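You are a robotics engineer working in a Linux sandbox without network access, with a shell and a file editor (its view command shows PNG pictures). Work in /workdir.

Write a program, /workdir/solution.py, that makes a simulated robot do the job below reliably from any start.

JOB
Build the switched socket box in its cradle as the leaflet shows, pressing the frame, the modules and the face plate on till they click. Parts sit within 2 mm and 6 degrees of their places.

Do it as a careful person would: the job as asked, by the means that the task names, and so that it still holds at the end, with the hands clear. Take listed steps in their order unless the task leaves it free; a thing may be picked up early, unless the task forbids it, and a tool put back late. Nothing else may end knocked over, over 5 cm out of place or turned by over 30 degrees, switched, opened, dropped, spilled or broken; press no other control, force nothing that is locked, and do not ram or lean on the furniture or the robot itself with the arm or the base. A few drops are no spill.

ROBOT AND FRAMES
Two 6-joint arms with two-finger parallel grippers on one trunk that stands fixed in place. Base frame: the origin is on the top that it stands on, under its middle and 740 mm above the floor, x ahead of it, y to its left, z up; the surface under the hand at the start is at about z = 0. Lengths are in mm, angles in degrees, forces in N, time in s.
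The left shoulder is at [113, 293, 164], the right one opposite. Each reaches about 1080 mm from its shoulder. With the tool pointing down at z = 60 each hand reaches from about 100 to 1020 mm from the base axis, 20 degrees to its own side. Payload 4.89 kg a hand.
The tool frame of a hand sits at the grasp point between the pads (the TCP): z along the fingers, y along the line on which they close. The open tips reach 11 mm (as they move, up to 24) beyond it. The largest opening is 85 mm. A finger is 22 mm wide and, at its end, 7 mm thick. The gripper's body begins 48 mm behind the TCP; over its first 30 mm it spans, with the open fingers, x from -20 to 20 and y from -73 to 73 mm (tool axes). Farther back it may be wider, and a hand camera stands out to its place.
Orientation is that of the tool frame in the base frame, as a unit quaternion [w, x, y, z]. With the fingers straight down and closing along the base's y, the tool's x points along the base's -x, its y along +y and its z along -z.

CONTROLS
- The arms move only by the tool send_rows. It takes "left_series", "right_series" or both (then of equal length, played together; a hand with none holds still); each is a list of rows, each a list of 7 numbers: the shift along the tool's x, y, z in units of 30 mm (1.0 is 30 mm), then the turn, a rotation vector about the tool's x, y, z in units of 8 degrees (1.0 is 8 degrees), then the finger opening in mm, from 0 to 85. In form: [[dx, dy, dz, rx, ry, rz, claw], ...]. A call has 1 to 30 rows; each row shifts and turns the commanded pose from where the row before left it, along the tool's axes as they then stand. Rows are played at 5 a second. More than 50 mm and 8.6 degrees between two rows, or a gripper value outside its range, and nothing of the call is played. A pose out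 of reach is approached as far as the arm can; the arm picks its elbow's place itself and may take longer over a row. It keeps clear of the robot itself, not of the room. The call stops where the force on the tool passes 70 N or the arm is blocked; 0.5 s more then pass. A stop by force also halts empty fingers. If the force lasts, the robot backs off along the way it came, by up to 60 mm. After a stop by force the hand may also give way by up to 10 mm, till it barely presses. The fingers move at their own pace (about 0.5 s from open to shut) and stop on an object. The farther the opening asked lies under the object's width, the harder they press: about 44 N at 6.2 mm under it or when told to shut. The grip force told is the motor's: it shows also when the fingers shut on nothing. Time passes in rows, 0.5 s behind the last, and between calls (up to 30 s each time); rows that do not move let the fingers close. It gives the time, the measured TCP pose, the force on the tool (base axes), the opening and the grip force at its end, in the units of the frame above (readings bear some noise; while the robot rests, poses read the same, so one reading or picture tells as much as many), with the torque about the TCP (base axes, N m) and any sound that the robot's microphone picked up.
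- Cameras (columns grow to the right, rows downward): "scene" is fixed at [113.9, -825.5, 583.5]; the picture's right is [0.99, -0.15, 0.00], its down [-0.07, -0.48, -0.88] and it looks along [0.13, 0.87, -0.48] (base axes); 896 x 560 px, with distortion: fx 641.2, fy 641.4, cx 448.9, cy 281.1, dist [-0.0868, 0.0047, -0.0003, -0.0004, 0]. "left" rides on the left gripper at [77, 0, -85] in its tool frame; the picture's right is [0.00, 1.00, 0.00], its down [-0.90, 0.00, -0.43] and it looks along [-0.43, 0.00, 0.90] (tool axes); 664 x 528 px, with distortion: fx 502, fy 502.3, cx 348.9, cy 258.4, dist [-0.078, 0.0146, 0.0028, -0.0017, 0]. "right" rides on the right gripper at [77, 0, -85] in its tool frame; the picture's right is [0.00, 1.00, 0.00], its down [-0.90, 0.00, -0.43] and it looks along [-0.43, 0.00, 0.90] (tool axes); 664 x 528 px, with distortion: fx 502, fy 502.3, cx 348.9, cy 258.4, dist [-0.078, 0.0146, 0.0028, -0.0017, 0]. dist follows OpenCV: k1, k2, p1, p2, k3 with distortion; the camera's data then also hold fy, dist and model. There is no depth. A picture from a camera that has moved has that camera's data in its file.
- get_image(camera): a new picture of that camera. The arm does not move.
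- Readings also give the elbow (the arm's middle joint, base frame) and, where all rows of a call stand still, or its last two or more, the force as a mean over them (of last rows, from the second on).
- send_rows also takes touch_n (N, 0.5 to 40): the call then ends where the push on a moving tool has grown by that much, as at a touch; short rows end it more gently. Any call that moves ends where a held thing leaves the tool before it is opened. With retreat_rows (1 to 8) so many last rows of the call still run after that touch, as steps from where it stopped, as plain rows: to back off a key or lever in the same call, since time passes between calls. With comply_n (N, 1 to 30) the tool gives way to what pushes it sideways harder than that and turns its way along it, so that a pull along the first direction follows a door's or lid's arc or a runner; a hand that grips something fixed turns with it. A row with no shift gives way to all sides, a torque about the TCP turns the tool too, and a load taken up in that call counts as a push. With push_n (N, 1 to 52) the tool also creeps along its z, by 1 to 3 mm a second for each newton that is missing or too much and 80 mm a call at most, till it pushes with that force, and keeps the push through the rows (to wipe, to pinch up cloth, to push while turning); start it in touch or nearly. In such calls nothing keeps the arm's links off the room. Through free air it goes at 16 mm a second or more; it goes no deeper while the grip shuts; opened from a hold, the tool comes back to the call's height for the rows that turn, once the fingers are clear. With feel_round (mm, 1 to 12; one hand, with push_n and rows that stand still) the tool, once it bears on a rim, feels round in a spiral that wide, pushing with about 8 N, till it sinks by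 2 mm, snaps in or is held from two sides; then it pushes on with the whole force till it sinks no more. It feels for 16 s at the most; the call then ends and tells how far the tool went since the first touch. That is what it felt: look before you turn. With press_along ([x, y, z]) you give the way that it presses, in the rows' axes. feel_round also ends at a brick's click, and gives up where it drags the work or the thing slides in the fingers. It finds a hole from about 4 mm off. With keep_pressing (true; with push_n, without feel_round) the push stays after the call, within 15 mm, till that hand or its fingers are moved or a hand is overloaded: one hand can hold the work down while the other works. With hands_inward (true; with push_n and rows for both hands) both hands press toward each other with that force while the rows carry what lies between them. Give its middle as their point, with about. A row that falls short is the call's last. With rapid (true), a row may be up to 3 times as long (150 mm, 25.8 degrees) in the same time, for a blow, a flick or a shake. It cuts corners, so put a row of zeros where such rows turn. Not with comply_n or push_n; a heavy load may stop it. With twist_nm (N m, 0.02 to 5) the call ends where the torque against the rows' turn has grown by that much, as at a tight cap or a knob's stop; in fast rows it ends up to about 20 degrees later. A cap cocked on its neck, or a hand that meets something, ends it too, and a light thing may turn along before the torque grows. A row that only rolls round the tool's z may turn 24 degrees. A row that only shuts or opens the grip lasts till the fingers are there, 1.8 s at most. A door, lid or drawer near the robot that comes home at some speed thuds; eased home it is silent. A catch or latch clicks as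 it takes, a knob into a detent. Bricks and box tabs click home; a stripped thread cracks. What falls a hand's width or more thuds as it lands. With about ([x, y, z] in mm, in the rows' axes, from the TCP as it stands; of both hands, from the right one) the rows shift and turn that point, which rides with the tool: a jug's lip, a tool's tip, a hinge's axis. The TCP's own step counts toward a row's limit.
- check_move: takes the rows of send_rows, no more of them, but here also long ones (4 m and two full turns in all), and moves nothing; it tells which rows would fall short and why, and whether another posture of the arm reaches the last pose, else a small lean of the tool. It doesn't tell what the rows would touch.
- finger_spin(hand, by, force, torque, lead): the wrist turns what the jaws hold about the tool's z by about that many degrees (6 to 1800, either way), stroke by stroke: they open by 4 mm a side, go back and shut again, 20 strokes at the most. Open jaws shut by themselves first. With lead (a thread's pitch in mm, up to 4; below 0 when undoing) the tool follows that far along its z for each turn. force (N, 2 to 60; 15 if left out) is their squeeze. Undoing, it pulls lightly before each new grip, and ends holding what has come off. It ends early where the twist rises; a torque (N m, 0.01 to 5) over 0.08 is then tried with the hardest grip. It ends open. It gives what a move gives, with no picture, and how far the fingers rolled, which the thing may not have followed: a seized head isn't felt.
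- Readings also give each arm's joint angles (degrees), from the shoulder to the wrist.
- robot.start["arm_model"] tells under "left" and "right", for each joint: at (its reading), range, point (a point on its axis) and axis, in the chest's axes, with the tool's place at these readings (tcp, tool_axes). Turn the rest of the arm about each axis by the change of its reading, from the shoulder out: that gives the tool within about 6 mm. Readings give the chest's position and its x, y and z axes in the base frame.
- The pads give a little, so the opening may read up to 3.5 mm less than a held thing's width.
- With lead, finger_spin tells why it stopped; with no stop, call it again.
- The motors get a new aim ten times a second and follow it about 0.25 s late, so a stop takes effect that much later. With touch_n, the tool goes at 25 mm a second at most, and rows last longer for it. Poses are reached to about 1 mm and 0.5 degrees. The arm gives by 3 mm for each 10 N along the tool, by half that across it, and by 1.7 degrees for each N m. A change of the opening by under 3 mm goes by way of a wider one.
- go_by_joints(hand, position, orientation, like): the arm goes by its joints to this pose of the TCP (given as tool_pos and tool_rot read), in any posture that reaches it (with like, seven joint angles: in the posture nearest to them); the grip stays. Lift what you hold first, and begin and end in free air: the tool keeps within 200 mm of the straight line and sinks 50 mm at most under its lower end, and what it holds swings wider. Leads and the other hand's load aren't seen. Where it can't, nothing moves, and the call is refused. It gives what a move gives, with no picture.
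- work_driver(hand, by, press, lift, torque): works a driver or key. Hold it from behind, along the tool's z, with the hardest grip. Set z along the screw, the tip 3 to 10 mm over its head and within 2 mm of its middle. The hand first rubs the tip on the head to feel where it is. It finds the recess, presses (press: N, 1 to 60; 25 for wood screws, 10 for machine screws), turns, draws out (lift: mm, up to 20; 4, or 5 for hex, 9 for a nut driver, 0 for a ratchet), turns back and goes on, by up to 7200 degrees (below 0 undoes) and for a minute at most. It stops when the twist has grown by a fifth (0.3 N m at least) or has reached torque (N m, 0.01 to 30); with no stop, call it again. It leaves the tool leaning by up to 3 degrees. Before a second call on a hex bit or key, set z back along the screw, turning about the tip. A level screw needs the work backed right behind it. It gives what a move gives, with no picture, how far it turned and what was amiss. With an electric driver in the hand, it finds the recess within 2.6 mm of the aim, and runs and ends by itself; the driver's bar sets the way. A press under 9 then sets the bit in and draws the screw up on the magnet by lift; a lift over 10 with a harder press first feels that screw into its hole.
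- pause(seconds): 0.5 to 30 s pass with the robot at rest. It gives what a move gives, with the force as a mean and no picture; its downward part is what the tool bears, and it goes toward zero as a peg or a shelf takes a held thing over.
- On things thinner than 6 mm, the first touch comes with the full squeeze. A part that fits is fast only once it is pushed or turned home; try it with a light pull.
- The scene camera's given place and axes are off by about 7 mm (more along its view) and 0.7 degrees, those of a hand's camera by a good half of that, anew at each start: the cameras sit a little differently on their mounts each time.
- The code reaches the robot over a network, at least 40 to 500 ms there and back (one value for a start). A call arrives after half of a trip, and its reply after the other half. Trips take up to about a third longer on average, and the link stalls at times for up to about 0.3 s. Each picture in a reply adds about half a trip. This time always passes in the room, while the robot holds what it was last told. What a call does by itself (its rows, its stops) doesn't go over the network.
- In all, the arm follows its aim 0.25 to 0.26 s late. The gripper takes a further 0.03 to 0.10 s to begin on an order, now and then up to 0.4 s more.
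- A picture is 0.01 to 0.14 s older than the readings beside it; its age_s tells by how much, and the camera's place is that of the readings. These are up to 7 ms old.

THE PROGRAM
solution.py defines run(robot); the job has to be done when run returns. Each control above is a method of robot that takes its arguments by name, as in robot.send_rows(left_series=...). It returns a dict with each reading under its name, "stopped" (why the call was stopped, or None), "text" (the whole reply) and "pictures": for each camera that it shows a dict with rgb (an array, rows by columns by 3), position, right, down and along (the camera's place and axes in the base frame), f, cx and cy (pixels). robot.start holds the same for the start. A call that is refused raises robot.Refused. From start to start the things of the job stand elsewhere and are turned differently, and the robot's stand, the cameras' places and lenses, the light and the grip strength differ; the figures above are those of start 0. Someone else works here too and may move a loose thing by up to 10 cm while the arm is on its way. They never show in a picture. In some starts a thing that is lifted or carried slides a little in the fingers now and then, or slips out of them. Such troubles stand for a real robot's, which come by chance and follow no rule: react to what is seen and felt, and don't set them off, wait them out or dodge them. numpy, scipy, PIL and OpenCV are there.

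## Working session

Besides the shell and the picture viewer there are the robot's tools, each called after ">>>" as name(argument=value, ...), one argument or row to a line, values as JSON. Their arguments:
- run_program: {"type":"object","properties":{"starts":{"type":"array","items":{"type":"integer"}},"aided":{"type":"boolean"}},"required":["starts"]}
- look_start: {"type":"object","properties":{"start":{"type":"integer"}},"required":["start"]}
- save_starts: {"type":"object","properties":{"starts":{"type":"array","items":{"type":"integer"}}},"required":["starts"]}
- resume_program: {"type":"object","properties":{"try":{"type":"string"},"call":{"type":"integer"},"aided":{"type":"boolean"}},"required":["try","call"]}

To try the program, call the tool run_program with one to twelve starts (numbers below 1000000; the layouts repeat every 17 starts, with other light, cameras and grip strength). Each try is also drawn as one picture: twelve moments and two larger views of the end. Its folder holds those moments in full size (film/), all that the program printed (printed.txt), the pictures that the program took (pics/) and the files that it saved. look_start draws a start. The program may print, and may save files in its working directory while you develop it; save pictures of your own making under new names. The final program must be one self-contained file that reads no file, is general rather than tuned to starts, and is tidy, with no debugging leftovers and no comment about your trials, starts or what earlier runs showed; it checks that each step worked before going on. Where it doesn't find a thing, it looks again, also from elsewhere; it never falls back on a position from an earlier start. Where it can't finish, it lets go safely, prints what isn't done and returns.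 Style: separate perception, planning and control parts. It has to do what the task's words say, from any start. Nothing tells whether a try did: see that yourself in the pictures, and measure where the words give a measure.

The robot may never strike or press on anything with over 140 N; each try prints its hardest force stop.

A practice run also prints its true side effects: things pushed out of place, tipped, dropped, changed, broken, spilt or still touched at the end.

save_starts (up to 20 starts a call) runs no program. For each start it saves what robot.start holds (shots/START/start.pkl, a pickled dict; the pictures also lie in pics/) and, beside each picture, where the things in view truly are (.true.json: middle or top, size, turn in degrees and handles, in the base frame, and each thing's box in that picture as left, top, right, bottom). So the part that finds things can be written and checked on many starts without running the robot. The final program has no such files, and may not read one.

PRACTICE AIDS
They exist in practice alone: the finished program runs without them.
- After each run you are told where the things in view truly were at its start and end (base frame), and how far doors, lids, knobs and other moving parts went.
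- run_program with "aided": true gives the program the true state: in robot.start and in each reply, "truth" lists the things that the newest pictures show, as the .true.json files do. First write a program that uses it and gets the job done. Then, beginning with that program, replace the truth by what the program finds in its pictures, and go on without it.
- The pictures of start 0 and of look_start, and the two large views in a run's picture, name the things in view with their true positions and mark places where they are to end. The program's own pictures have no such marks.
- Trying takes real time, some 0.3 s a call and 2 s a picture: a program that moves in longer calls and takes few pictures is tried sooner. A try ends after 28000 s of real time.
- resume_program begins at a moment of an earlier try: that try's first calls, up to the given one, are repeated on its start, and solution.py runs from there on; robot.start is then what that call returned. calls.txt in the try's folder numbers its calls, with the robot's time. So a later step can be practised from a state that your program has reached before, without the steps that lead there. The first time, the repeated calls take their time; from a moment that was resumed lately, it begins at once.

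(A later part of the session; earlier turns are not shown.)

```bash
cd /workdir/dev/src; cat 30_kin.py 35_grasp.py
```

```text
# ======================================================================================
# Planning: the arms' reach and clearance
# ======================================================================================

TRAVEL_HEIGHT = 44.0


def tip_depth(opening):
    """How far the finger tips reach beyond the tool's grasp point."""
    return float(np.interp(opening, (0, 10, 20, 30, 40, 50, 60, 70, 85), (24.1, 24.3, 24.0, 23.4, 22.4, 20.9, 18.8, 16.1, 10.5)))


def beads(capsules, spacing=30.0):
    """Spheres (x, y, z, radius) strung along capsules (start, end, radius)."""
    rows = []
    for start, end, radius in capsules:
        start, end = np.asarray(start, float), np.asarray(end, float)
        shares = np.linspace(0.0, 1.0, int(np.linalg.norm(end - start) / spacing) + 2)[:, None]
        rows.append(np.c_[start + shares * (end - start), np.full(len(shares), radius)])
    return np.vstack(rows)


def sphere_gap(first, second):
    return float((cdist(first[:, :3], second[:, :3]) - first[:, 3:] - second[:, 3]).min())


def carried(frame, spheres):
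    return np.c_[apply(frame, spheres[:, :3]), spheres[:, 3]]


@lru_cache(maxsize=None)
def finger_spheres(opening):
    """The two fingers in the tool frame."""
    rows = []
    for x, rise in itertools.product((-8.0, -4.0, 0.0, 4.0, 8.0), (3.0, 7.0, 11.0, 16.0, 22.0, 28.0, 34.0)):
        rows.append((x, 3.2, rise, 3.2))
    for x, rise in itertools.product((-4.0, 0.0, 4.0), (8.5, 13.0, 18.0, 24.0, 30.0)):
        rows.append((x, 10.0, rise, 4.0))
    for x in (-10.0, 0.0, 10.0):
        rows += [(x, 11.0, 44.0, 10.0), (x, 22.0, 54.0, 10.0)]
    finger = np.array(rows)
    finger[:, 1] += opening / 2
    finger[:, 2] = tip_depth(opening) - finger[:, 2]
    return np.vstack([finger, finger * (1, -1, 1, 1)])


HAND_SPHERES = beads([((0, -54, -62), (0, 54, -62), 21.0), ((0, 0, -95), (0, 0, -140), 42.0),
                      ((77, -6, -96), (77, 6, -96), 24.0), ((40, 0, -125), (85, 0, -108), 20.0),
                      ((-55, 0, -110), (-55, 0, -125), 25.0)], 15.0)


def hand_spheres(tool, opening):
    return carried(tool, np.vstack([finger_spheres(opening), HAND_SPHERES]))


class Kinematics:
    """One six-joint arm with the elbow up and the wrist over the tool, worked out as if it were the right one."""

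    LIMITS = np.array([[-165.0, 165.0], [-70.0, 100.0], [12.0, 155.0], [-60.0, 265.0], [25.0, 155.0], [-170.0, 170.0]])

    def __init__(self, model, chest):
        self.mirror = np.diag([1.0, -np.sign(model["point"][0][1]), 1.0, 1.0])
        points = apply(self.mirror, np.array(model["point"]) + chest)
        tcp = apply(self.mirror, np.array(model["tcp"]) + chest)
        self.base = points[0]
        across = unit(points[1] - self.base)
        self.shoulder_offset, self.elbow_offset, self.wrist_offset = ((points[i] - self.base) @ across for i in (1, 3, 6))
        self.upper_arm = np.linalg.norm(np.cross(points[3] - points[1], across))
        self.forearm = np.linalg.norm(points[4] - points[3])
        fingers = unit(tcp - points[6])
        self.wrist = np.linalg.norm(np.cross(points[6] - points[5], fingers))
        self.hand = (tcp - points[5]) @ fingers
        self.foot = apply(self.mirror, self.base)
        side, inner = self.shoulder_offset, self.elbow_offset
        links = [((0, 0, 0, -self.base[2]), (0, 0, 0, 0), 78.0, 7),
                 ((0, 0, 0, 0), (0, 0, side + 15, 0), 68.0, 6),
                 ((0, 0, side, 0), (1, 0, side, 0), 52.0, 13),
                 ((1, 0, side + 15, 0), (1, 0, inner, 0), 62.0, 6),
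                 ((1, 0, inner, 0), (2, 0, inner, 0), 44.0, 13),
                 ((2, 0, inner - 20, 0), (2, 0, self.wrist_offset, 0), 45.0, 6),
                 ((3, -self.wrist - 20, 0, 0), (3, 0, 0, 0), 45.0, 5),
                 ((3, 0, 0, 20), (3, 0, 0, -100), 45.0, 5)]
        ends = np.array([end for link in links for end in link[:2]], float)
        self.link_frames, self.link_ends = ends[:, 0].astype(int), np.c_[ends[:, 1:], np.ones(len(ends))]
        self.link_index = np.repeat(np.arange(len(links)), [link[3] for link in links])
        self.link_radii = np.array([link[2] for link in links])[self.link_index]
        shares = np.concatenate([np.linspace(0.0, 1.0, link[3]) for link in links])[:, None]
        picks = np.eye(len(ends))
        self.link_weights = (1.0 - shares) * picks[2 * self.link_index] + shares * picks[2 * self.link_index + 1]

    def joints(self, tool):
        """The joint angles that reach a pose, or None."""
        tool = self.mirror @ tool @ self.mirror
        centre = tool[:3, 3] - self.hand * tool[:3, 2] - self.base
        radius = np.hypot(*centre[:2])
        if radius < self.wrist_offset + 20.0:
            return None
        pan = heading(centre) - np.degrees(np.arcsin(self.wrist_offset / radius))
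        local = turn("z", -pan)[:3, :3]
        axes, centre = local @ tool[:3, :3], local @ centre
        link = unit(np.cross(axes[:, 2], (0.0, 1.0, 0.0)))
        out, _, high = centre - self.wrist * link
        cosine = (out ** 2 + high ** 2 - self.upper_arm ** 2 - self.forearm ** 2) / (2 * self.upper_arm * self.forearm)
        if abs(cosine) > 1.0:
            return None
        elbow = np.arccos(cosine)
        lift = np.arctan2(out, high) - np.arctan2(self.forearm * np.sin(elbow), self.upper_arm + self.forearm * cosine)
        pitch = np.arctan2(-link[2], link[0])
        angles = np.r_[pan, np.degrees([lift, elbow, lift + elbow - pitch, np.arccos(axes[1, 2]),
                                        np.arctan2(link @ axes[:, 1], -link @ axes[:, 0])])]
        inside = np.all(angles >= self.LIMITS[:, 0]) and np.all(angles <= self.LIMITS[:, 1])
        return angles if inside else None

    def forward(self, angles):
        """The tool's pose and spheres along the links at these joint angles."""
        pan, lift, elbow, wrist, tilt, roll = angles
        base = shift(*self.base) @ turn("z", pan)
        upper = base @ turn("y", lift) @ shift(z=self.upper_arm)
        fore = upper @ turn("y", elbow) @ shift(z=self.forearm)
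        centre = fore @ turn("y", -wrist) @ shift(self.wrist, self.wrist_offset) @ turn("x", 90.0 - tilt)
        tool = centre @ turn("z", -roll) @ TOOL_DOWN @ shift(z=self.hand)
        frames = self.mirror @ np.array([base, upper, fore, centre])
        ends = np.einsum("nij,nj->ni", frames[self.link_frames], self.link_ends)[:, :3]
        return self.mirror @ tool @ self.mirror, np.c_[self.link_weights @ ends, self.link_radii]


@dataclass
class Block:
    """A box that the hands must keep out of."""
    pose: np.ndarray
    half: np.ndarray
    owner: object = None


def blocks_of(shape, placed, owner=None):
    spans = [(points.min(axis=0), points.max(axis=0)) for points, _ in shape.solids]
    return [Block(placed @ shift(*(low + high) / 2), (high - low) / 2, owner) for low, high in spans]


def bench_blocks(bench):
    """The obstacles on the bench. What lies behind the leaflet, or far out before it is found, counts as a wall."""
    if bench.leaflet is None:
        return [Block(shift(1100.0), np.array([500.0, 2000.0, 2000.0])), Block(shift(880.0), np.array([500.0, 2000.0, 270.0]))]
    blocks = [Block(shift(apply(bench.leaflet, (190.0, 0.0, 0.0))[0] + 500.0), np.array([500.0, 2000.0, 2000.0])),
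              Block(bench.leaflet @ turn("y", 35.0) @ shift(58.0, 0.0, 160.0), np.array([60.0, 218.0, 165.0]))]
    if bench.shell is not None:
        blocks += blocks_of(BOARD, bench.board) + blocks_of(bench.box, bench.shell)
    return blocks + [block for part in bench.loose for block in blocks_of(part.kind.shape, part.pose, part)]


class Space:
    """What one arm has to keep clear of: the table, blocks on it, the trunk and the other arm."""

    def __init__(self, kinematics, blocks, robot_spheres):
        self.kinematics = kinematics
        self.blocks = blocks
        self.robot_spheres = robot_spheres
        self.frames = np.array([inverse(block.pose) for block in blocks]).reshape(-1, 4, 4)
        self.halves = np.array([block.half for block in blocks]).reshape(-1, 3)

    def without(self, owner):
        return Space(self.kinematics, [block for block in self.blocks if block.owner is not owner], self.robot_spheres)

    def room(self, spheres):
        """The least distance of spheres from the table and the blocks, up to 40 mm."""
        least = min((spheres[:, 2] - spheres[:, 3]).min(), 40.0)
        middle = spheres[:, :3].mean(axis=0)
        extent = (np.linalg.norm(spheres[:, :3] - middle, axis=1) + spheres[:, 3]).max()
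        near = (np.abs(self.frames[:, :3, :3] @ middle + self.frames[:, :3, 3]) - self.halves).max(axis=1) < extent + 40.0
        if near.any():
            local = spheres[:, :3] @ self.frames[near, :3, :3].transpose(0, 2, 1) + self.frames[near, None, :3, 3]
            outside = np.abs(local) - self.halves[near, None]
            distances = np.linalg.norm(np.maximum(outside, 0.0), axis=2) + np.minimum(outside.max(axis=2), 0.0)
            least = min(least, (distances - spheres[:, 3]).min())
        return float(least)

    def finger_room(self, tool, opening):
        return self.room(carried(tool, finger_spheres(opening)))

    def arm_room(self, tool):
        """The least distance of the hand's body and the arm's outer links from anything; below 0 if out of reach."""
        angles = self.kinematics.joints(tool)
        if angles is None:
            return -100.0
        links, index = self.kinematics.forward(angles)[1], self.kinematics.link_index
        hand = carried(tool, HAND_SPHERES)
        wrist = np.vstack([hand, links[index >= 5]])
        moving = np.vstack([hand, links[index >= 2]])
        return min(self.room(wrist), sphere_gap(moving, self.robot_spheres), sphere_gap(wrist, links[index < 3]))

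    def allows(self, tool, opening, load=None, margin=6.0):
        """Whether the arm, the fingers and a load (spheres in the tool frame) keep a margin at a pose."""
        if self.arm_room(tool) < min(margin, 6.0) or self.finger_room(tool, opening) < margin:
            return False
        return load is None or self.room(carried(tool, load)) >= margin


def subdivide(waypoints, step, angle):
    """The poses after the first, with more put in so that none lies farther than a step from the last."""
    path = []
    for start, end in zip(waypoints, waypoints[1:]):
        distance, turning = gap(start, end)
        count = int(np.ceil(max(distance / step, turning / angle) - 1e-6))
        path += [blend(start, end, (i + 1) / count) for i in range(count)]
    return path


def crossing(kinematics, start, end, around):
    """Poses from start to end, straight or around the arm's foot, turning the way that the joints allow."""
    first, last = kinematics.joints(start), kinematics.joints(end)
    if first is None or last is None:
        return None
    count = int(np.ceil(max(gap(start, end)[0] / 40.0, np.abs(last - first).max() / 7.0, 1.0)))
    ends = [tool[:3, 3] - kinematics.foot for tool in (start, end)]
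    path = []
    for share in np.linspace(0.0, 1.0, count + 1):
        offset = ends[0] + share * (ends[1] - ends[0])
        if around:
            radius = np.interp(share, (0, 1), [np.hypot(*point[:2]) for point in ends])
            bearing = np.radians(np.interp(share, (0, 1), [heading(point) for point in ends]))
            offset[:2] = radius * np.cos(bearing), radius * np.sin(bearing)
        path.append(pose(kinematics.forward(first + share * (last - first))[0][:3, :3], kinematics.foot + offset))
    return path


def drawn_in(kinematics, tool):
    """The pose at the same height and bearing, close to the arm's foot, with the fingers straight down."""
    offset = (tool[:3, 3] - kinematics.foot) * (1.0, 1.0, 0.0)
    upright = turned_in_place(tool, swing(tool[:3, 2], -UP))
    return shift(*(unit(offset) * 330.0 - offset)) @ upright


def routes(space, start, goal, opening, load=None, margin=8.0):
    """Free ways from start to goal, the lowest first: up, across and down."""
    kinematics = space.kinematics

    def free(path):
        stages = subdivide(path, 12.0 if min(tool[2, 3] for tool in path) < 140.0 else 30.0, 8.0)
        middle = [tool for tool in stages if min(gap(tool, start)[0], gap(tool, goal)[0]) > 14.0]
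        return all(space.allows(tool, opening, load, margin) for i in (3, 1, 2, 0) for tool in middle[i::4])

    hanging = hand_spheres(np.eye(4), opening) if load is None else np.vstack([hand_spheres(np.eye(4), opening), load])

    def lowest(tool):
        return (apply(tool, hanging[:, :3])[:, 2] - hanging[:, 3]).min()

    low = max(min(start[2, 3], goal[2, 3]), *(tool[2, 3] - lowest(tool) + TRAVEL_HEIGHT + margin for tool in (start, goal)))
    for inward, rise, around in itertools.product((False, True), (0.0, 20.0, 45.0, 90.0, 150.0, 230.0), (False, True)):
        lifted = [shift(z=max(low + rise - tool[2, 3], 0.0)) @ tool for tool in (start, goal)]
        ends = [drawn_in(kinematics, tool) for tool in lifted] if inward else lifted
        across = crossing(kinematics, *ends, around)
        if across is not None and min(map(lowest, across)) > TRAVEL_HEIGHT:
            stretches = [across, [start, lifted[0], ends[0]], [ends[1], lifted[1], goal]]
            if all(free(stretch) for stretch in stretches):
                yield stretches[1] + across + stretches[2]


def viewpoint(target, distance, yaw, lean, mount):
    """The tool pose whose camera looks at a point, leaning from straight down toward the heading yaw."""
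    camera = turn("z", yaw) @ turn("y", angle_between(mount[:3, 2], UP) - lean) @ TOOL_DOWN @ mount
    return pose(camera[:3, :3], np.asarray(target) - distance * camera[:3, 2]) @ inverse(mount)


def viewpoints(space, scene, target, distance, leans, mount, near, yaws=range(0, 360, 15)):
    """Free tool poses with a clear sight of a point, by the order of the leans and then by the wrist's way from a pose."""
    here = space.kinematics.joints(near)
    for lean in leans:
        tools = [viewpoint(target, distance, yaw, lean, mount) for yaw in yaws]
        angles = [space.kinematics.joints(tool) for tool in tools]
        ways = [np.inf if end is None else np.abs(end - (end if here is None else here)).sum() for end in angles]
        for tool in (tools[i] for i in np.argsort(ways)):
            camera = tool @ mount
            if space.allows(tool, 85.0, margin=9.0) and cast(scene, camera[:3, 3], camera[None, :3, 2])[0][0] > distance - 25.0:
                yield tool


# ======================================================================================
# Planning: grasps and places
# ======================================================================================

APPROACH = 26.0
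RELEASE_GAP = 8.0


@dataclass
class Grasp:
    """A way to take hold of a part."""
    pose: np.ndarray            # the tool's pose in the part's frame
    width: float                # the part's width between the pads
    gape: float = 0.0           # the opening on the way to it
    flip: float = 0.0           # the turn about its own z with which the part is to go into its seat
    rest: np.ndarray = None     # or the way in which it is to be laid down


def load_spheres(hold):
    shape = hold.kind.shape
    points = apply(hold.pose, np.vstack([shape.sample(60)[0], box(*zip(shape.low, shape.high))]))
    return np.c_[points, np.full(len(points), 1.0)]


def can_work(space, tool, openings, room):
    """Whether the hand can come to a pose along its z and has this much room there at each of these openings."""
    for back in (0.0, 12.0, APPROACH, 45.0):
        stage = tool @ shift(z=-back)
        if space.arm_room(stage) < (6.5 if back >= APPROACH else 3.0):
            return False
        if min(space.finger_room(stage, opening) for opening in openings) < room:
            return False
    return True


def with_gape(space, part, grasp):
    """The grasp with the widest opening that has room round a part, or None."""
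    for extra in (14.0, 7.0):
        if can_work(space, part.pose @ grasp.pose, (grasp.width, grasp.width + extra), 0.7):
            return replace(grasp, gape=grasp.width + extra)
    return None


def joint_way(space, start, end):
    angles = [space.kinematics.joints(tool) for tool in (start, end)]
    return np.inf if angles[1] is None else 0.0 if angles[0] is None else float(np.abs(angles[1] - angles[0]).sum())


def fitting_grasps(space, part, step, seat, near):
    """Grasps by which a part can be picked up and put into a step's seat, the best first."""
    kind, space = part.kind, space.without(part)
    width, top = 2 * kind.grip_zone[:, 1].max(), kind.grip_zone[:, 2].max()
    outward = np.sign(LEAFLET_STEPS[step][1][0, 3])
    slides = [2.5 * outward] if kind in MODULES else [0.0, 0.3 * kind.shape.half[0], -0.3 * kind.shape.half[0]]
    for slide, tilt in itertools.product(slides, (0.0, 10.0, -10.0)):
        options = []
        for hand_flip, flip in itertools.product((0.0, 180.0), repeat=2):
            rise = top - kind.grip_depth + 11.0 * np.sin(np.radians(abs(tilt)))
            in_seat = shift(slide, 0.0, rise) @ turn("y", tilt) @ turn("z", hand_flip) @ TOOL_DOWN @ shift(z=-tip_depth(width))
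            grasp = Grasp(turn("z", flip) @ in_seat, width, flip=flip)
            pick, place = part.pose @ grasp.pose, seat @ in_seat
            cost = joint_way(space, near, pick) + joint_way(space, pick, place) + 200.0 * (outward * in_seat[0, 0] > 0.0)
            options.append((cost, place, grasp))
        for _, place, grasp in sorted(options, key=lambda option: option[0]):
            if can_work(space, place, (width, width + RELEASE_GAP), 0.0) and (grasp := with_gape(space, part, grasp)):
                yield grasp


def pressing_poses(space, step, seat, near):
    """The tool's poses with the finger tips on a step's part in its seat."""
    kind = LEAFLET_STEPS[step][0]
    top = shift(z=kind.grip_zone[:, 2].max())
    tools = [seat @ top @ turn("z", flip) @ TOOL_DOWN @ shift(z=-tip_depth(kind.press_opening)) for flip in (0.0, 180.0)]
    return sorted((tool for tool in tools if space.arm_room(tool) > 3.0), key=lambda tool: joint_way(space, near, tool))


def next_rests(part, axis):
    """The ways to lay a part down after rolling it about one of its axes, each with how far it is from upright."""
    rests = [rest @ turn("z", flip) for rest in part.kind.rests for flip in (0.0, 180.0)]
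    return [(angle_between(rest[:3, 2], UP), rest) for rest in rests
            if abs(rest[2, axis]) < 0.1 and angle_between(rest[2, :3], part.pose[2, :3]) < 125.0]


def grasps_across(part, axis, rest):
    """Grasps across one of a part's axes that keep the fingers off the surface as it lies now and as it is to lie, firmest first."""
    zone = part.kind.grip_zone
    low, high, direction = zone.min(axis=0), zone.max(axis=0), np.eye(3)[axis]
    width = high[axis] - low[axis]
    face = np.array(list(itertools.product(*[[0.0] if i == axis else np.arange(low[i] + 0.75, high[i], 1.5) for i in range(3)])))
    lying = shift(z=-apply(part.pose, part.kind.shape.corners)[:, 2].min()) @ part.pose
    downs = [unit(-placed[2, :3] * (1.0 - direction)) for placed in (lying, rest)]
    options = []
    for tilt, sign in itertools.product(np.arange(-20.0, 21.0, 5.0), (1.0, -1.0)):
        along = twist(np.r_[0.0, 0.0, 0.0, tilt * direction])[:3, :3] @ unit(downs[0] + downs[1])
        axes = pose(np.array([np.cross(sign * direction, along), sign * direction, along]).T, (low + high) / 2)
        spots = apply(inverse(axes), face)
        slides = np.array([(x, 0.0, z) for x in np.arange(-14.0, 14.1, 1.0) for z in spots[:, 2].min() + np.arange(3.0, 22.0, 1.0)])
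        areas = 2.25 * ((np.abs(spots[:, 0] - slides[:, :1]) < 11.0) & (spots[:, 2] < slides[:, 2:])).sum(axis=1)
        tips = np.c_[np.array([-11.0, 11.0]), np.zeros((2, 2))]
        for placed in (lying, rest):
            heights = apply(placed @ axes, slides[:, None] + tips)[..., 2].min(axis=1)
            areas[heights < 1.3] = 0.0
        best = np.argmax(areas - 0.5 * np.abs(slides[:, 0]))
        if areas[best] > 20.0:
            grasp = Grasp(axes @ shift(*slides[best]) @ shift(z=-tip_depth(width)), width, rest=rest)
            options.append((min(areas[best], 200.0) - abs(tilt), grasp))
    return [grasp for _, grasp in sorted(options, key=lambda option: -option[0])]


def free_spots(bench, kind, near):
    """Level places round the box with room for a part and the fingers, the nearest first."""
    cell, scene = 5.0, bench.full_scene()
    ground = np.dstack(np.meshgrid(np.arange(-190.0, 220.0, cell), np.arange(-340.0, 341.0, cell))) + bench.shell[:2, 3]
    levels = level_under(scene, ground.reshape(-1, 2)).reshape(ground.shape[:2]).astype(np.float32)
    reach = cv2.getStructuringElement(cv2.MORPH_ELLIPSE, (2 * int((np.hypot(*kind.shape.half[:2]) + 25.0) / cell) + 1,) * 2)
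    highest = cv2.dilate(levels, reach, borderValue=100.0)
    free = (highest - cv2.erode(levels, reach) < 1.0) & (highest < BOARD_THICKNESS + 2.0)
    spots = np.dstack([ground, levels])[::6, ::6][free[::6, ::6]]
    return spots[np.argsort(np.linalg.norm(spots - near, axis=1))]


def resting_places(space, spots, hold, rest, tool):
    """Poses at free spots in which a part held like this can be laid down, the nearest first."""
    for spot in spots[:25]:
        places = [shift(*spot) @ turn("z", yaw) @ rest for yaw in range(0, 360, 20)]
        for place in sorted(places, key=lambda place: joint_way(space, tool, place @ inverse(hold.pose))):
            if can_work(space, shift(z=2.0) @ place @ inverse(hold.pose), (hold.width, hold.width + 2 * RELEASE_GAP), 0.5):
                yield place


def rolling_grasps(space, bench, part):
    """Grasps by which a part can be moved to a free spot and, if it does not stand, be rolled nearer to upright."""
    space, spots = space.without(part), free_spots(bench, part.kind, part.middle)
    axes = [axis for axis in (1, 0) if abs(part.pose[2, axis]) < 0.6 and np.ptp(part.kind.grip_zone[:, axis]) < 70.0]
    options = [(round(tilt / 90.0), axis, rest) for axis in axes for tilt, rest in next_rests(part, axis) if tilt < part.tilt + 45.0]
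    for _, axis, rest in sorted(options, key=lambda option: option[0]):
        for grasp in grasps_across(part, axis, rest):
            if grasp := with_gape(space, part, grasp):
                hold = Hold(part.kind, inverse(grasp.pose), grasp.width)
                if next(resting_places(space, spots, hold, rest, part.pose @ grasp.pose), None) is not None:
                    yield grasp
```

```bash
cd /workdir/dev/src; cat 40_control.py 45_hands.py
```

```text
# ======================================================================================
# Control: one arm
# ======================================================================================

class Setback(Exception):
    """Something went wrong that may be tried again."""


class Arm:
    """One arm: keeps track of its aim and its readings, moves it and takes its pictures."""

    def __init__(self, robot, side):
        self.robot, self.side = robot, side
        self.kinematics = Kinematics(robot.start["arm_model"][side], np.array(robot.start["chest position"]))
        self.snaps = 0
        self.read(robot.start)
        self.aim, self.claw = self.tool, 85.0
        self.mount, self.calibrated = inverse(self.tool) @ stated_pose(robot.start["pictures"][side]), False

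    def read(self, reply):
        w, x, y, z = reply[self.side + "_tool_rot"]
        self.tool = pose(Rotation.from_quat((x, y, z, w)).as_matrix(), reply[self.side + "_tool_pos"])
        self.joints = np.delete(reply[self.side + "_joint angles"], 2)
        self.opening = reply[self.side + "_opening"]
        self.force = np.array(reply[self.side + "_contact_force"])
        self.stopped = reply["stopped"]
        self.snaps += any("snap" in line or "click" in line for line in reply["text"].splitlines() if line.startswith("heard"))

    def rows(self, path):
        steps = [untwist(inverse(start) @ end) for start, end in zip([self.aim] + path, path)]
        return [[*map(float, step[:3] / 30.0), *map(float, step[3:] / 8.0), float(self.claw)] for step in steps]

    def follow(self, waypoints, step=45.0, rest=1, **options):
        """Moves through the waypoints and rests some rows; tells whether the last one was reached."""
        path = subdivide([self.aim, *waypoints], step, 8.0)
        path += [(path or [self.aim])[-1]] * rest
        for first in range(0, len(path), 30):
            stretch = path[first:first + 30]
            self.read(self.robot.send_rows(**{self.side + "_series": self.rows(stretch)}, **options))
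            distance, angle = gap(self.tool, stretch[-1])
            if self.stopped or distance > 14.0 or angle > 4.0:
                nearest = min([self.aim] + subdivide([self.aim] + stretch, 0.5, 0.5), key=lambda aim: sum(gap(aim, self.tool)))
                self.aim = nearest if gap(nearest, self.tool)[0] < 4.0 else self.tool
                return False
            self.aim = stretch[-1]
        return True

    def go(self, goal, **options):
        """Moves straight to a pose by the way that the readings show to be left."""
        return self.follow([goal @ inverse(self.tool) @ self.aim], **options)

    def settle(self, goal, **options):
        """Moves straight to a pose and corrects till the hand stands there; tells whether nothing stopped it."""
        for _ in range(5):
            distance, angle = gap(goal, self.tool)
            if distance < 0.55 and angle < 0.35:
                break
            if not self.go(goal, **options):
                return False
        return True

    def lift(self, height, **options):
        return self.follow([shift(z=height) @ self.aim], **options)

    def can_follow(self, waypoints):
        """Asks the robot whether it can go through the waypoints."""
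        path = subdivide([self.aim, *waypoints], 200.0, 30.0) or [self.aim]
        path = [path[i] for i in np.linspace(0, len(path) - 1, min(len(path), 30)).round().astype(int)]
        return "fall short" not in self.robot.check_move(**{self.side + "_series": self.rows(path)})["text"]

    def set_claw(self, opening):
        self.claw = float(np.clip(opening, 0.0, 85.0))
        self.follow([], rest=3)

    def look(self):
        return View(self.robot.get_image(camera=self.side)["pictures"][self.side], self.tool, self.mount, self.opening)


# ======================================================================================
# Control: both hands and what they can do
# ======================================================================================

PARKED = np.array([-120.0, -5.0, 90.0, 85.0, 90.0, -30.0])
SQUEEZE = 12.0
HOVER = 22.0
GUARD = {"step": 5.0, "touch_n": 6.0}
NUDGES = [(0.0, 0.0), (0.0, 0.0), (0.0, 0.9), (0.0, -0.9), (0.9, 0.0), (-0.9, 0.0), (0.0, 1.7), (0.0, -1.7), (1.7, 0.0), (-1.7, 0.0)]


class Hands:
    """Both arms, of which one works while the other waits out of its way."""

    def __init__(self, robot):
        self.arm, self.other = Arm(robot, "left"), Arm(robot, "right")
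        self.bench = Bench([arm.kinematics.foot for arm in (self.arm, self.other)])
        self.hold = None

    def space(self, arm=None):
        """The space of the working arm, or that of the other one once they have changed over."""
        arm = arm or self.arm
        idle, joints = (self.other, self.other.joints) if arm is self.arm else (self.arm, PARKED)
        tool, links = idle.kinematics.forward(joints)
        return Space(arm.kinematics, bench_blocks(self.bench), np.vstack([beads(TRUNK), links, hand_spheres(tool, 85.0)[::4]]))

    def outline(self, opening):
        """The fingers' opening and the load that a move has to leave room for."""
        return (opening, None) if self.hold is None else (self.hold.width, load_spheres(self.hold))

    def travel(self, goal, opening=85.0):
        """Takes the hand to a pose through free air; tells whether there was a way."""
        arm = self.arm
        if gap(arm.aim, arm.tool)[0] > 2.5:
            arm.aim = arm.tool
        for path in itertools.islice(routes(self.space(), arm.aim, goal, *self.outline(opening)), 4):
            if arm.can_follow(path):
                if self.hold is None:
                    arm.claw = opening
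                if not arm.follow(path, step=45.0 if self.hold is None else 30.0):
                    raise Setback("the hand was stopped on its way")
                return True
        return False

    def approach(self, goal, way, opening=85.0):
        """Takes the hand to a pose in close quarters, the last stretch gently along a direction; tells whether there was a way."""
        space = self.space()
        stages = (shift(*(-back * way)) @ goal for back in np.arange(0.0, 90.0, 8.0))
        entry = next((stage for stage in stages if space.allows(stage, *self.outline(opening), margin=9.0)), None)
        if entry is None or not self.travel(entry, opening):
            return False
        if not (self.arm.settle(entry) and self.arm.settle(goal, **GUARD)):
            raise Setback("the hand met something on its way in")
        return True

    def rise(self):
        """Lifts the hand out of close quarters."""
        arm, space = self.arm, self.space()
        heights = np.arange(0.0, 100.0, 8.0)
        clear = (height for height in heights if space.allows(shift(z=height) @ arm.tool, *self.outline(85.0), margin=12.0))
        height = next(clear, 60.0)
        if height and not arm.lift(height, step=10.0) and self.hold is not None:
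            raise Setback("the part did not come along")

    def draw_in(self):
        """Takes both hands up and back from wherever they start, and parks one."""
        for arm in (self.arm, self.other):
            raised = shift(z=max(390.0 - arm.aim[2, 3], 0.0)) @ arm.aim
            arm.follow([raised, drawn_in(arm.kinematics, raised)])
        self.change_over()

    def change_over(self):
        """Parks the working arm and takes the other."""
        if not self.travel(self.arm.kinematics.forward(PARKED)[0]):
            raise Setback("the arm found no way to its parking place")
        self.arm, self.other = self.other, self.arm

    def look_at(self, target, distance, leans, yaws=range(0, 360, 15)):
        """A view of a point from a distance, or None if the hand has no place for it."""
        tools = viewpoints(self.space(), self.bench.scene(), target, distance, leans, self.arm.mount, self.arm.tool, yaws)
        return self.arm.look() if any(map(self.travel, itertools.islice(tools, 5))) else None

    def look_around(self, target, distance):
        """Up to two views of a point from different sides."""
        first = self.look_at(target, distance, (30.0, 15.0, 45.0))
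        if first is None:
            return []
        yaw = heading(first.pose[:3, 2])
        second = (self.look_at(target, distance, (40.0, 25.0), yaw + np.array([-110.0, -90.0, -70.0, 70.0, 90.0, 110.0]))
                  or self.look_at(target, distance + 30.0, (45.0, 5.0), yaw + np.array([-45.0, -20.0, 0.0, 20.0, 45.0])))
        return [first] if second is None else [first, second]

    def grips(self):
        return self.hold is not None and abs(self.arm.opening - self.hold.width) < 3.6

    def watch_hold(self):
        """Measures how the part sits in the fingers now, and gives the view."""
        if not self.grips():
            raise Setback(f"the {self.hold.kind.name} is no longer in the fingers")
        view = self.arm.look()
        self.bench.track_hold(view, self.hold)
        return view

    def pick(self, part, grasp):
        """Picks a part up; tells whether there was a way to it."""
        arm, goal = self.arm, part.pose @ grasp.pose
        if not self.approach(goal @ shift(z=-APPROACH), goal[:3, 2], grasp.gape):
            return False
        part.inspected = False
        if not self.bench.track_part(arm.look(), part):
            raise Setback(f"the {part.kind.name} no longer lies where it was seen")
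        goal = part.pose @ grasp.pose
        if not (arm.settle(goal @ shift(z=-APPROACH), **GUARD) and arm.settle(goal, **GUARD)):
            raise Setback(f"the fingers met something at the {part.kind.name}")
        arm.set_claw(grasp.width - SQUEEZE)
        if abs(arm.opening - grasp.width) > 3.0:
            arm.set_claw(grasp.gape)
            raise Setback(f"the fingers did not close on the {part.kind.name}")
        self.hold = Hold(part.kind, inverse(grasp.pose) @ turn("z", grasp.flip), grasp.width)
        self.bench.forget(part)
        self.rise()
        self.watch_hold()
        return True

    def let_go(self, clearance):
        """Takes the load off the hand, opens the fingers by a clearance and lifts them away."""
        arm, width = self.arm, self.hold.width
        if arm.force[2] > 4.0:
            arm.lift(0.3 * (arm.force[2] - 2.0), step=2.0)
        arm.set_claw(width + clearance)
        self.hold = None
        self.rise()

    def lay_down(self, rest):
        """Lays the held part on a free spot in one of its ways of lying."""
        arm, hold = self.arm, self.hold
        spots = free_spots(self.bench, hold.kind, (arm.tool @ hold.pose)[:3, 3])
        for place in itertools.islice(resting_places(self.space(), spots, hold, rest, arm.tool), 12):
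            if self.approach(shift(z=12.0) @ place @ inverse(hold.pose), -UP):
                self.watch_hold()
                arm.settle(shift(z=5.0) @ place @ inverse(hold.pose), **GUARD)
                arm.lift(-12.0, step=1.5, touch_n=3.0)
                self.bench.note(Sighting(hold.kind, place, 0.5, 0.5, 1.0, 0.0))
                return self.let_go(2 * RELEASE_GAP)
        raise Setback(f"there is no place to lay the {hold.kind.name}")

    def over_seat(self, step, height, nudge=(0.0, 0.0)):
        """The tool's pose with the held part at a height over a step's seat."""
        return self.bench.seat(step) @ shift(*nudge, height) @ inverse(self.hold.pose)

    def line_up(self, step, height, nudge):
        """Brings the held part to a height over its seat and corrects by sight till it stands there."""
        for _ in range(3):
            if not self.arm.settle(self.over_seat(step, height, nudge), **GUARD):
                self.arm.lift(4.0)
            view = self.watch_hold()
            self.bench.track_shell(view, [(self.hold.kind.shape, view.tool @ self.hold.pose)])
            if gap(self.over_seat(step, height, nudge), self.arm.tool)[0] < 1.2:
                break
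        self.arm.settle(self.over_seat(step, height, nudge), **GUARD)

    def insert(self, step):
        """Puts the held part into a step's seat and presses it on; tells whether it clicked."""
        arm, kind, snaps = self.arm, self.hold.kind, self.arm.snaps
        if not self.approach(self.over_seat(step, kind.lead_in + HOVER), -UP):
            raise Setback(f"there is no way to the box with the {kind.name}")
        self.watch_hold()
        for nudge in NUDGES:
            self.line_up(step, kind.lead_in + 3.5, nudge)
            arm.lift(-kind.lead_in - 8.0, step=2.0, touch_n=5.0)
            if arm.snaps > snaps or arm.tool[2, 3] - self.over_seat(step, 0.0)[2, 3] < kind.entered:
                break
            arm.go(self.over_seat(step, kind.lead_in + 3.5), step=4.0)
        else:
            raise Setback(f"the {kind.name} does not go into its place")
        if self.grips():
            arm.go(self.over_seat(step, -7.0), step=1.5, touch_n=16.0 if kind.snaps else 3.0)
        self.let_go(RELEASE_GAP)
        return arm.snaps > snaps

    def press(self, step):
        """Presses a part that lies in its place home with the finger tips; tells whether it clicked or went all the way."""
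        arm, kind, snaps = self.arm, LEAFLET_STEPS[step][0], self.arm.snaps
        for goal in pressing_poses(self.space(), step, self.bench.seat(step), arm.tool):
            if self.approach(shift(z=kind.lead_in + 6.0) @ goal, -UP, kind.press_opening):
                arm.go(shift(z=-12.0) @ goal, step=1.5, touch_n=26.0 if kind.snaps else 8.0)
                home = arm.snaps > snaps or abs(arm.tool[2, 3] - goal[2, 3]) < 1.2 and arm.force[2] > 5.0
                arm.lift(25.0, step=10.0)
                self.rise()
                return home
        raise Setback(f"there is no way to press on the {kind.name}")

    def come_free(self):
        """Gets the hand empty and into free air, whatever went before."""
        if self.hold is not None and not self.grips():
            self.bench.hints.append(apply(self.arm.tool @ self.hold.pose, self.hold.kind.shape.middle) * (1.0, 1.0, 0.0))
            self.hold = None
        self.rise()
        if self.hold is not None:
            placed = self.arm.tool @ self.hold.pose
            rests = [rest @ turn("z", flip) for rest in self.hold.kind.rests for flip in (0.0, 180.0)]
            self.lay_down(min(rests, key=lambda rest: angle_between(rest[2, :3], placed[2, :3])))

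    def withdraw(self):
        """Sets down what may still be held, right where it is, and takes the hand away from the work."""
        if self.grips():
            self.arm.lift(-self.arm.tool[2, 3], step=5.0, touch_n=3.0)
            self.let_go(RELEASE_GAP)
        self.hold = None
        self.rise()
        if not self.travel(drawn_in(self.arm.kinematics, shift(z=300.0 - self.arm.aim[2, 3]) @ self.arm.aim)):
            self.arm.lift(max(200.0 - self.arm.aim[2, 3], 0.0))
```

```bash
cd /workdir/dev/src; cat 50_job.py; cat ../debug.py; cat ../build.py; cat ../lib.py
```

```text
# ======================================================================================
# The job
# ======================================================================================

CLOSE = 190.0
OVERVIEW = [((x, y, 0.0), 430.0) for x, ys in ((370.0, (0.0, 280.0)), (140.0, (280.0, 0.0, -280.0)), (370.0, (-280.0,))) for y in ys]
COMBING = [((x, side * y, 0.0), 310.0) for x, side in ((440.0, 1.0), (250.0, -1.0), (60.0, 1.0)) for y in np.arange(-450.0, 451.0, 180.0)]
CALIBRATION_VIEWS = [(0.0, 25.0), (0.0, 0.0), (75.0, 25.0), (75.0, 45.0), (-75.0, 25.0), (-75.0, 45.0)]
SETBACKS_PER_STEP = 10


class Job:
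    """Works through the leaflet's steps. After a setback it takes the work up again where it stands."""

    def __init__(self, robot):
        self.hands = Hands(robot)
        self.bench = self.hands.bench
        self.started = False
        self.begun = set()

    def next_step(self):
        return next((step for step in range(len(LEAFLET_STEPS)) if step not in self.bench.done), None)

    def proceed(self):
        if not self.started:
            self.hands.draw_in()
            self.started = True
        self.hands.come_free()
        if self.bench.shell is None:
            self.get_bearings()
        while (step := self.next_step()) is not None:
            if step in self.begun:
                self.secure(step)
            elif LEAFLET_STEPS[step][0] is not FRAME or self.inner_parts_in_place(step):
                self.fetch(step)
                self.begun.add(step)
                if self.hands.insert(step):
                    self.bench.done.add(step)

    def seek(self, find, spots):
        """Looks at one spot after the other till a view shows what is sought."""
        for target, distance in spots:
            view = self.hands.look_at(target, distance, (10.0, 25.0), (0.0,)) or self.hands.look_at(target, distance, (10.0, 25.0, 40.0))
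            if view is not None and (found := find(view)) is not None:
                return found
        return None

    def get_bearings(self):
        """Finds the leaflet, the shell and the loose parts."""
        bench = self.bench
        bench.leaflet = self.seek(find_leaflet, [((440.0, y, 0.0), 480.0) for y in (0.0, 180.0, -180.0)])
        shell = self.seek(find_shell, [((280.0, 0.0, 0.0), 380.0)] + OVERVIEW)
        if shell is None:
            raise Setback("the back shell is not to be seen")
        views = self.calibrate([shell, shell @ turn("z", 180.0)])
        bench.board = board_under(views, bench.shell)
        self.seek(bench.take_in, OVERVIEW)

    def calibrate(self, candidates):
        """Finds the shell's exact pose and the working camera's place on its mount from views all round it."""
        arm, bench = self.hands.arm, self.bench
        target = apply(candidates[0], SHELL.shape.middle)
        views = [self.hands.look_at(target, 205.0, (lean,), (yaw, yaw - 15.0, yaw + 15.0)) for yaw, lean in CALIBRATION_VIEWS]
        views = [view for view in views if view is not None]
        surveyed = survey_box(views, bench.box, candidates, bench.surroundings(), arm.mount)
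        if surveyed is None:
            raise Setback("the back shell could not be measured")
        (arm.mount, bench.shell), arm.calibrated = surveyed, True
        return views

    def change_over(self):
        self.hands.change_over()
        if not self.hands.arm.calibrated:
            self.calibrate([self.bench.shell])

    def inspect(self, part):
        """Takes a close look at a part, with the other hand if need be."""
        distance = CLOSE + 0.5 * part.kind.shape.half[0]
        views = self.hands.look_around(part.middle, distance)
        if not views:
            self.change_over()
            views = self.hands.look_around(part.middle, distance) or self.hands.look_around(part.middle, distance + 100.0)
        self.bench.examine(views, part)

    def locate(self, kind):
        """A part of a kind, or a lying module that may be one, as it is seen from close by."""
        bench = self.bench
        for _ in range(10):
            spots = [(hint, 300.0) for hint in reversed(bench.hints)] + OVERVIEW + COMBING
            part = bench.likeliest(kind) or self.seek(lambda view: bench.take_in(view) or bench.likeliest(kind), spots)
            if part is None:
                self.change_over()
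                break
            if part.inspected:
                bench.hints.clear()
                return part
            self.inspect(part)
        raise Setback(f"no {kind.name} is to be found")

    def fetch(self, step):
        """Gets a step's part into a hand, after turning it upright or moving it to a free spot if it has to be."""
        hands, kind = self.hands, LEAFLET_STEPS[step][0]
        for _ in range(5):
            part = self.locate(kind)
            if part.kind is kind and part.tilt < 42.0:
                if self.pick(part, lambda arm: fitting_grasps(hands.space(arm), part, step, self.bench.seat(step), arm.tool)):
                    return
            grasp = self.pick(part, lambda arm: rolling_grasps(hands.space(arm), self.bench, part))
            if grasp is None:
                part.inspected = False
                part.failures += 1
                raise Setback(f"there is no way to take hold of the {part.kind.name}")
            hands.lay_down(grasp.rest)
        raise Setback(f"the {kind.name} does not come to stand upright")

    def pick(self, part, grasps_of):
        """Picks a part up by the first grasp that either hand can get to; gives that grasp, or None."""
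        for arm in (self.hands.arm, self.hands.other):
            for grasp in itertools.islice(grasps_of(arm), 6):
                if arm is not self.hands.arm:
                    self.change_over()
                if self.hands.pick(part, grasp):
                    return grasp
        return None

    def box_views(self, step):
        views = self.hands.look_around(apply(self.bench.seat(step), LEAFLET_STEPS[step][0].shape.middle), CLOSE)
        if not views:
            raise Setback("there is no place from which to look at the box")
        self.bench.track_shell(views[-1])
        return views

    def secure(self, step):
        """Looks whether a step's part lies in its place and presses it home if it is not yet."""
        bench, kind = self.bench, LEAFLET_STEPS[step][0]
        views = self.box_views(step)
        state = bench.state_of(views, step)
        if state == ENTERED or state == SEATED and kind.snaps:
            home = self.hands.press(step)
            views = self.box_views(step)
            state = SEATED if home and kind.snaps else bench.state_of(views, step)
            if state == SEATED and kind.snaps and not home:
                raise Setback(f"the {kind.name} has not clicked")
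        if state == SEATED:
            bench.done.add(step)
            return
        self.begun.discard(step)
        for view in views:
            bench.take_in(view)
        raise Setback(f"the {kind.name} is not in its place")

    def inner_parts_in_place(self, step):
        """Checks the parts that the frame is to cover; those that have come out of place count as not done."""
        views = self.box_views(step)
        self.bench.done -= {earlier for earlier in range(step) if self.bench.state_of(views, earlier) != SEATED}
        return self.next_step() == step


def run(robot):
    job, setbacks = Job(robot), [0] * len(LEAFLET_STEPS)
    while (step := job.next_step()) is not None and setbacks[step] < SETBACKS_PER_STEP:
        try:
            job.proceed()
        except (Setback, robot.Refused) as setback:
            print(f"Setback: {setback}.")
            setbacks[job.next_step() or 0] += 1
    try:
        job.hands.withdraw()
    except (Setback, robot.Refused) as setback:
        print(f"The hand is not clear: {setback}.")
    missing = [kind.name for step, (kind, _) in enumerate(LEAFLET_STEPS) if step not in job.bench.done]
    print("Not fitted: " + ", ".join(missing) + "." if missing else "The socket box is built.")


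# ---- development logging
import pickle, time, traceback, copy
_S = dict(clock=0.0, calls=0, depth=0, truth=[], views=[], t0=time.time(), fits=[], meas=[])
_NAME = {'green terminal block': TERMINAL, 'black cord entry': ENTRY, 'grey mounting frame': FRAME, 'red switch module': SWITCH, 'outlet module': OUTLET, 'face plate': PLATE}
def _log(*a):
    np.set_printoptions(precision=1, suppress=True, linewidth=200)
    with open('log.txt', 'a') as f: print('%4d %5.0f' % (_S['calls'], _S['clock']), ' ' * _S['depth'], *a, file=f)
def _fmt(x):
    if isinstance(x, Sighting): return '<%s %s t%.0f c%.2f e%.2f s%.1f%s>' % (x.kind.name, x.middle.round(), x.tilt, x.colours, x.edges, x.share, ' I' * x.inspected)
    if isinstance(x, Kind): return x.name
    if isinstance(x, Grasp): return 'G(w%.0f g%.0f %s%s)' % (x.width, x.gape, x.pose[:3, 3].round(), '' if x.rest is None else ' rest%s' % x.rest[2, :3].round())
    if isinstance(x, View): return 'V%d' % x.number
    if isinstance(x, np.ndarray) and x.shape == (4, 4): return 'P%s z%s h%.1f' % (x[:3, 3].round(1), x[:3, 2].round(1), heading(x[:3, 0]))
    if isinstance(x, (list, tuple)): return '[' + ' '.join(map(_fmt, x[:7])) + ']'
    if isinstance(x, (float, np.floating)): return '%.1f' % x
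    return str(x)[:60] if not callable(x) else ''
def _true(kind, middle):
    ts = [t for t in _S['truth'] if t['name'] in _NAME]
    if not ts: return ''
    t = min(ts, key=lambda t: np.linalg.norm(middle - t['centre']))
    return 'TRUE %s err%s yaw%.0f tilt%.0f' % ('' if _NAME[t['name']] is kind else t['name'] + '!!', (middle - t['centre']).round(1), t['yaw'], t['tilt'])
class _Robot:
    def __init__(self, robot): self.r, self.start, self.Refused = robot, robot.start, robot.Refused
    def __getattr__(self, name):
        def call(**k):
            _S['calls'] += 1
            o = getattr(self.r, name)(**k)
            _S['clock'] = o.get('clock', _S['clock'])
            if name == 'get_image' and 'truth' in o: _S['truth'] = o['truth']
            heard = [l for l in o['text'].splitlines() if l.startswith('heard')]
            if name == 'send_rows' and (o['stopped'] or heard):
                side = 'left' if 'left_series' in k else 'right'
                _log('   !', str(o['stopped'])[:90], heard, o[side + '_tool_pos'], o[side + '_contact_force'], o[side + '_opening'])
            if name == 'check_move' and 'fall short' in o['text']: _log('   check:', o['text'][:200].replace('\n', ' '))
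            return o
        return call
def _wrap(cls, name, after=None, quiet=False):
    f = getattr(cls, name)
    def g(self, *a, **k):
        if not quiet: _log(name, *map(_fmt, a))
        _S['depth'] += 1; _S['fits'].clear(); _S['meas'].clear()
        try: r = f(self, *a, **k)
        finally: _S['depth'] -= 1
        if after: after(self, r, *a)
        return r
    setattr(cls, name, g)
_look = Arm.look
def _look2(self):
    v = _look(self); v.number = _S['calls']; b = _S['job'].bench; h = _S['job'].hands.hold
    with open('views.pkl', 'ab') as f:
        pickle.dump(dict(n=v.number, side=self.side, tool=self.tool, mount=self.mount, opening=self.opening, truth=_S['truth'], focal=v.focal, centre=v.centre, dist=v.distortion,
                         shell=b.shell, board=b.board, leaflet=b.leaflet, done=set(b.done), loose=[(p.kind.name, p.pose, p.colours, p.edges, p.share, p.distance, p.inspected) for p in b.loose],
                         hold=h and (h.kind.name, h.pose, h.width, h.seen)), f)
    return v
Arm.look = _look2
_fit, _meas = fit_edges, measure
def fit_edges(*a):
    r = _fit(*a); _S['fits'].append(r[1]); return r
def measure(*a):
    r = _meas(*a); _S['meas'].append(r); return r
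def _hold_after(b, r, view, hold):
    placed = view.tool @ hold.pose; was = _S.get('hold'); _S['hold'] = hold.pose
    _log('  hold', _fmt(view), 'q%.2f/%.2f' % (_S['fits'][0], max(_S['fits'][1:])), 'in tool', apply(hold.pose, hold.kind.shape.middle), 'pitch%.1f' % np.degrees(np.arcsin(hold.pose[0, 2])),
         'h%.1f' % heading(placed[:3, 0]), _true(hold.kind, apply(placed, hold.kind.shape.middle)))
_wrap(Bench, 'track_hold', _hold_after, True)
_wrap(Bench, 'track_shell', lambda b, r, view, *a: _log('  shell', _fmt(view), 'q%.2f' % _S['fits'][0], _fmt(b.shell)), True)
_wrap(Bench, 'track_part', lambda b, r, view, part: _log('  part', _fmt(view), r, _fmt(_S['meas'][-1]), 'h%.1f' % heading(part.pose[:3, 0]), _true(part.kind, part.middle)), True)
_wrap(Bench, 'state_of', lambda b, r, views, step: _log('  state', step, _fmt(views), ['SEATED', 'ENTERED', 'ASTRAY'][r], *[_fmt(s) for s in _S['meas'][:1] + [max(_S['meas'], key=lambda s: s.merit)]], untwist(inverse(b.seat(step)) @ _S['meas'][0].pose)), True)
_wrap(Bench, 'examine', lambda b, r, views, part: _log('  examined', _fmt(views), *[_fmt(p) + 'h%.1f ' % heading(p.pose[:3, 0]) + _true(p.kind, p.middle) for p in b.loose if np.linalg.norm(p.middle - part.middle) < 40]), True)
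_wrap(Job, 'get_bearings', lambda j, r: (_log('  leaflet', _fmt(j.bench.leaflet), 'board', _fmt(j.bench.board)), [_log('   ', _fmt(p)) for p in j.bench.loose]))
_wrap(Job, 'calibrate', lambda j, r, c: _log('  cal', _fmt(r), _fmt(j.bench.shell), _fmt(j.hands.arm.mount), np.round(np.array(_S['fits'][-12:]) * 100)))
for _n in ('fetch', 'inspect', 'change_over', 'secure', 'inner_parts_in_place'): _wrap(Job, _n)
_wrap(Job, 'seek', lambda j, r, *a: _log('  sought', _fmt(r)), True)
_wrap(Hands, 'pick', lambda h, r, *a: _log('  picked', r, h.arm.side, h.arm.opening))
_wrap(Hands, 'insert', lambda h, r, *a: _log('  inserted', r))
_wrap(Hands, 'press', lambda h, r, *a: _log('  pressed', r))
_wrap(Hands, 'line_up', lambda h, r, step, height, nudge: _log('  lined', nudge, untwist(inverse(h.bench.seat(step)) @ h.arm.tool @ h.hold.pose)), True)
_wrap(Hands, 'let_go')
_wrap(Hands, 'lay_down')
_wrap(Hands, 'withdraw')
_wrap(Hands, 'travel', lambda h, r, goal, *a: r or _log('  no way', _fmt(goal)), True)
_init, _proceed, _run = Job.__init__, Job.proceed, run
def _init2(self, robot): _init(self, robot); _S['job'] = self
def _proceed2(self):
    try: _proceed(self)
    except Exception as e:
        _log('SETBACK', repr(e)[:200]); raise
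Job.__init__, Job.proceed = _init2, _proceed2
def run(robot):
    try: _run(_Robot(robot))
    except Exception:
        _log(traceback.format_exc()); print(traceback.format_exc()[-700:])
    _log('END cpu %.0f real %.0f' % (time.process_time(), time.time() - _S['t0']))
import glob,sys,os
d=os.path.dirname(os.path.abspath(__file__))
s=''.join(open(f).read() for f in sorted(glob.glob(d+'/src/*.py')))
if 'clean' not in sys.argv: s+=open(d+'/debug.py').read()
for a in sys.argv[1:]:
    if a.endswith('.py'): s+=open(d+'/'+a).read()
open(d+'/../solution.py','w').write(s); compile(s,'solution.py','exec'); print(len(s.splitlines()),'lines')
import os; os.environ["OPENBLAS_NUM_THREADS"]="1"
import pickle,glob,time,sys,os
_d=os.path.dirname(os.path.abspath(__file__))
for _f in sorted(glob.glob(_d+'/src/*.py')): exec(compile(open(_f).read(),_f,'exec'))
np.set_printoptions(precision=2,suppress=True,linewidth=200)
CAMERA_IN_TOOL = pose(np.array([[0.0, 1.0, 0.0], [-0.903, 0.0, -0.4297], [-0.4297, 0.0, 0.903]]).T, (77.0, 0.0, -85.0))
def mkview(x,mount=CAMERA_IN_TOOL): return View(x['pic'],x['tool'],mount,x['opening'])
def draw(v,shape,P,scene=(),S=3,pad=12,im=None):
    c=Contour(v,shape,P,list(scene)); px=v.project(apply(P,c.points)); c.search(P,1.5)
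    al=v.project(apply(P,shape.corners)); lo=np.maximum(al.min(0)-pad,0).astype(int); hi=np.minimum(al.max(0)+pad,v.size).astype(int)
    im=cv2.resize(v.rgb[lo[1]:hi[1],lo[0]:hi[0]].clip(0,255).astype(np.uint8),None,fx=S,fy=S,interpolation=cv2.INTER_CUBIC)
    ms=c.misses(inverse(v.pose)@P)
    for p,w,m in zip(px,c.weights,ms): cv2.circle(im,tuple(int(round(q)) for q in ((p-lo+.5)*S-.5)),1,(255,255,0) if w>.3 and abs(m)<1 else (255,0,255),-1)
    return im
def sheet(ims,W=1700,f='/tmp/a.png'):
    rows=[[]]
    for im in ims:
        if sum(i.shape[1] for i in rows[-1])+im.shape[1]>W and rows[-1]: rows.append([])
        rows[-1].append(im[:,:W])
    out=np.zeros((sum(max(i.shape[0] for i in r) for r in rows),W,3),np.uint8); y=0
    for r in rows:
        x=0
        for i in r: out[y:y+i.shape[0],x:x+i.shape[1]]=i; x+=i.shape[1]
        y+=max(i.shape[0] for i in r)
    cv2.imwrite(f,out[...,::-1])
def ortho(v,M,z,ext,res,axes=(0,1,2)):
    xs=np.arange(ext[0],ext[1],1/res); ys=np.arange(ext[3],ext[2],-1/res)
    X,Y=np.meshgrid(xs,ys); P=np.zeros(X.shape+(3,)); P[...,axes[0]]=X;P[...,axes[1]]=Y;P[...,axes[2]]=z
    im=v.colours(v.project(apply(M,P))).clip(0,255).astype(np.uint8); big=10 if res>3 else 50
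    for x in range(int(np.ceil(ext[0])),int(ext[1])):
        if res<=3 and x%10: continue
        c=int(round((x-ext[0])*res)); L=14 if x%big==0 else 9 if x%5==0 else 4
        cv2.line(im,(c,0),(c,L),(255,255,0))
        if x%big==0 and c<im.shape[1]: cv2.putText(im,str(x),(c-8,28),0,.4,(255,255,0)); im[30::6,c]=(255,0,255)
    for y in range(int(np.ceil(ext[2])),int(ext[3])):
        if res<=3 and y%10: continue
        c=int(round((ext[3]-y)*res)); L=14 if y%big==0 else 9 if y%5==0 else 4
        cv2.line(im,(0,c),(L,c),(255,255,0))
        if y%big==0 and c<im.shape[0]: cv2.putText(im,str(y),(16,c+4),0,.4,(255,255,0)); im[c,40::6]=(255,0,255)
    return im
def datasets(): return sorted(glob.glob(_d+'/../runs/00[79]*/data.pkl'))+[_d+'/../runs/010_start5/data.pkl']
NAME={'green terminal block':TERMINAL,'black cord entry':ENTRY,'grey mounting frame':FRAME,'red switch module':SWITCH,'outlet module':OUTLET,'face plate':PLATE}
def truepose(t,dz=0):
    k=NAME[t['name']]; return shift(*t['centre'][:2],t['foot_top_z'][0]+dz)@turn('z',t['yaw'])
```

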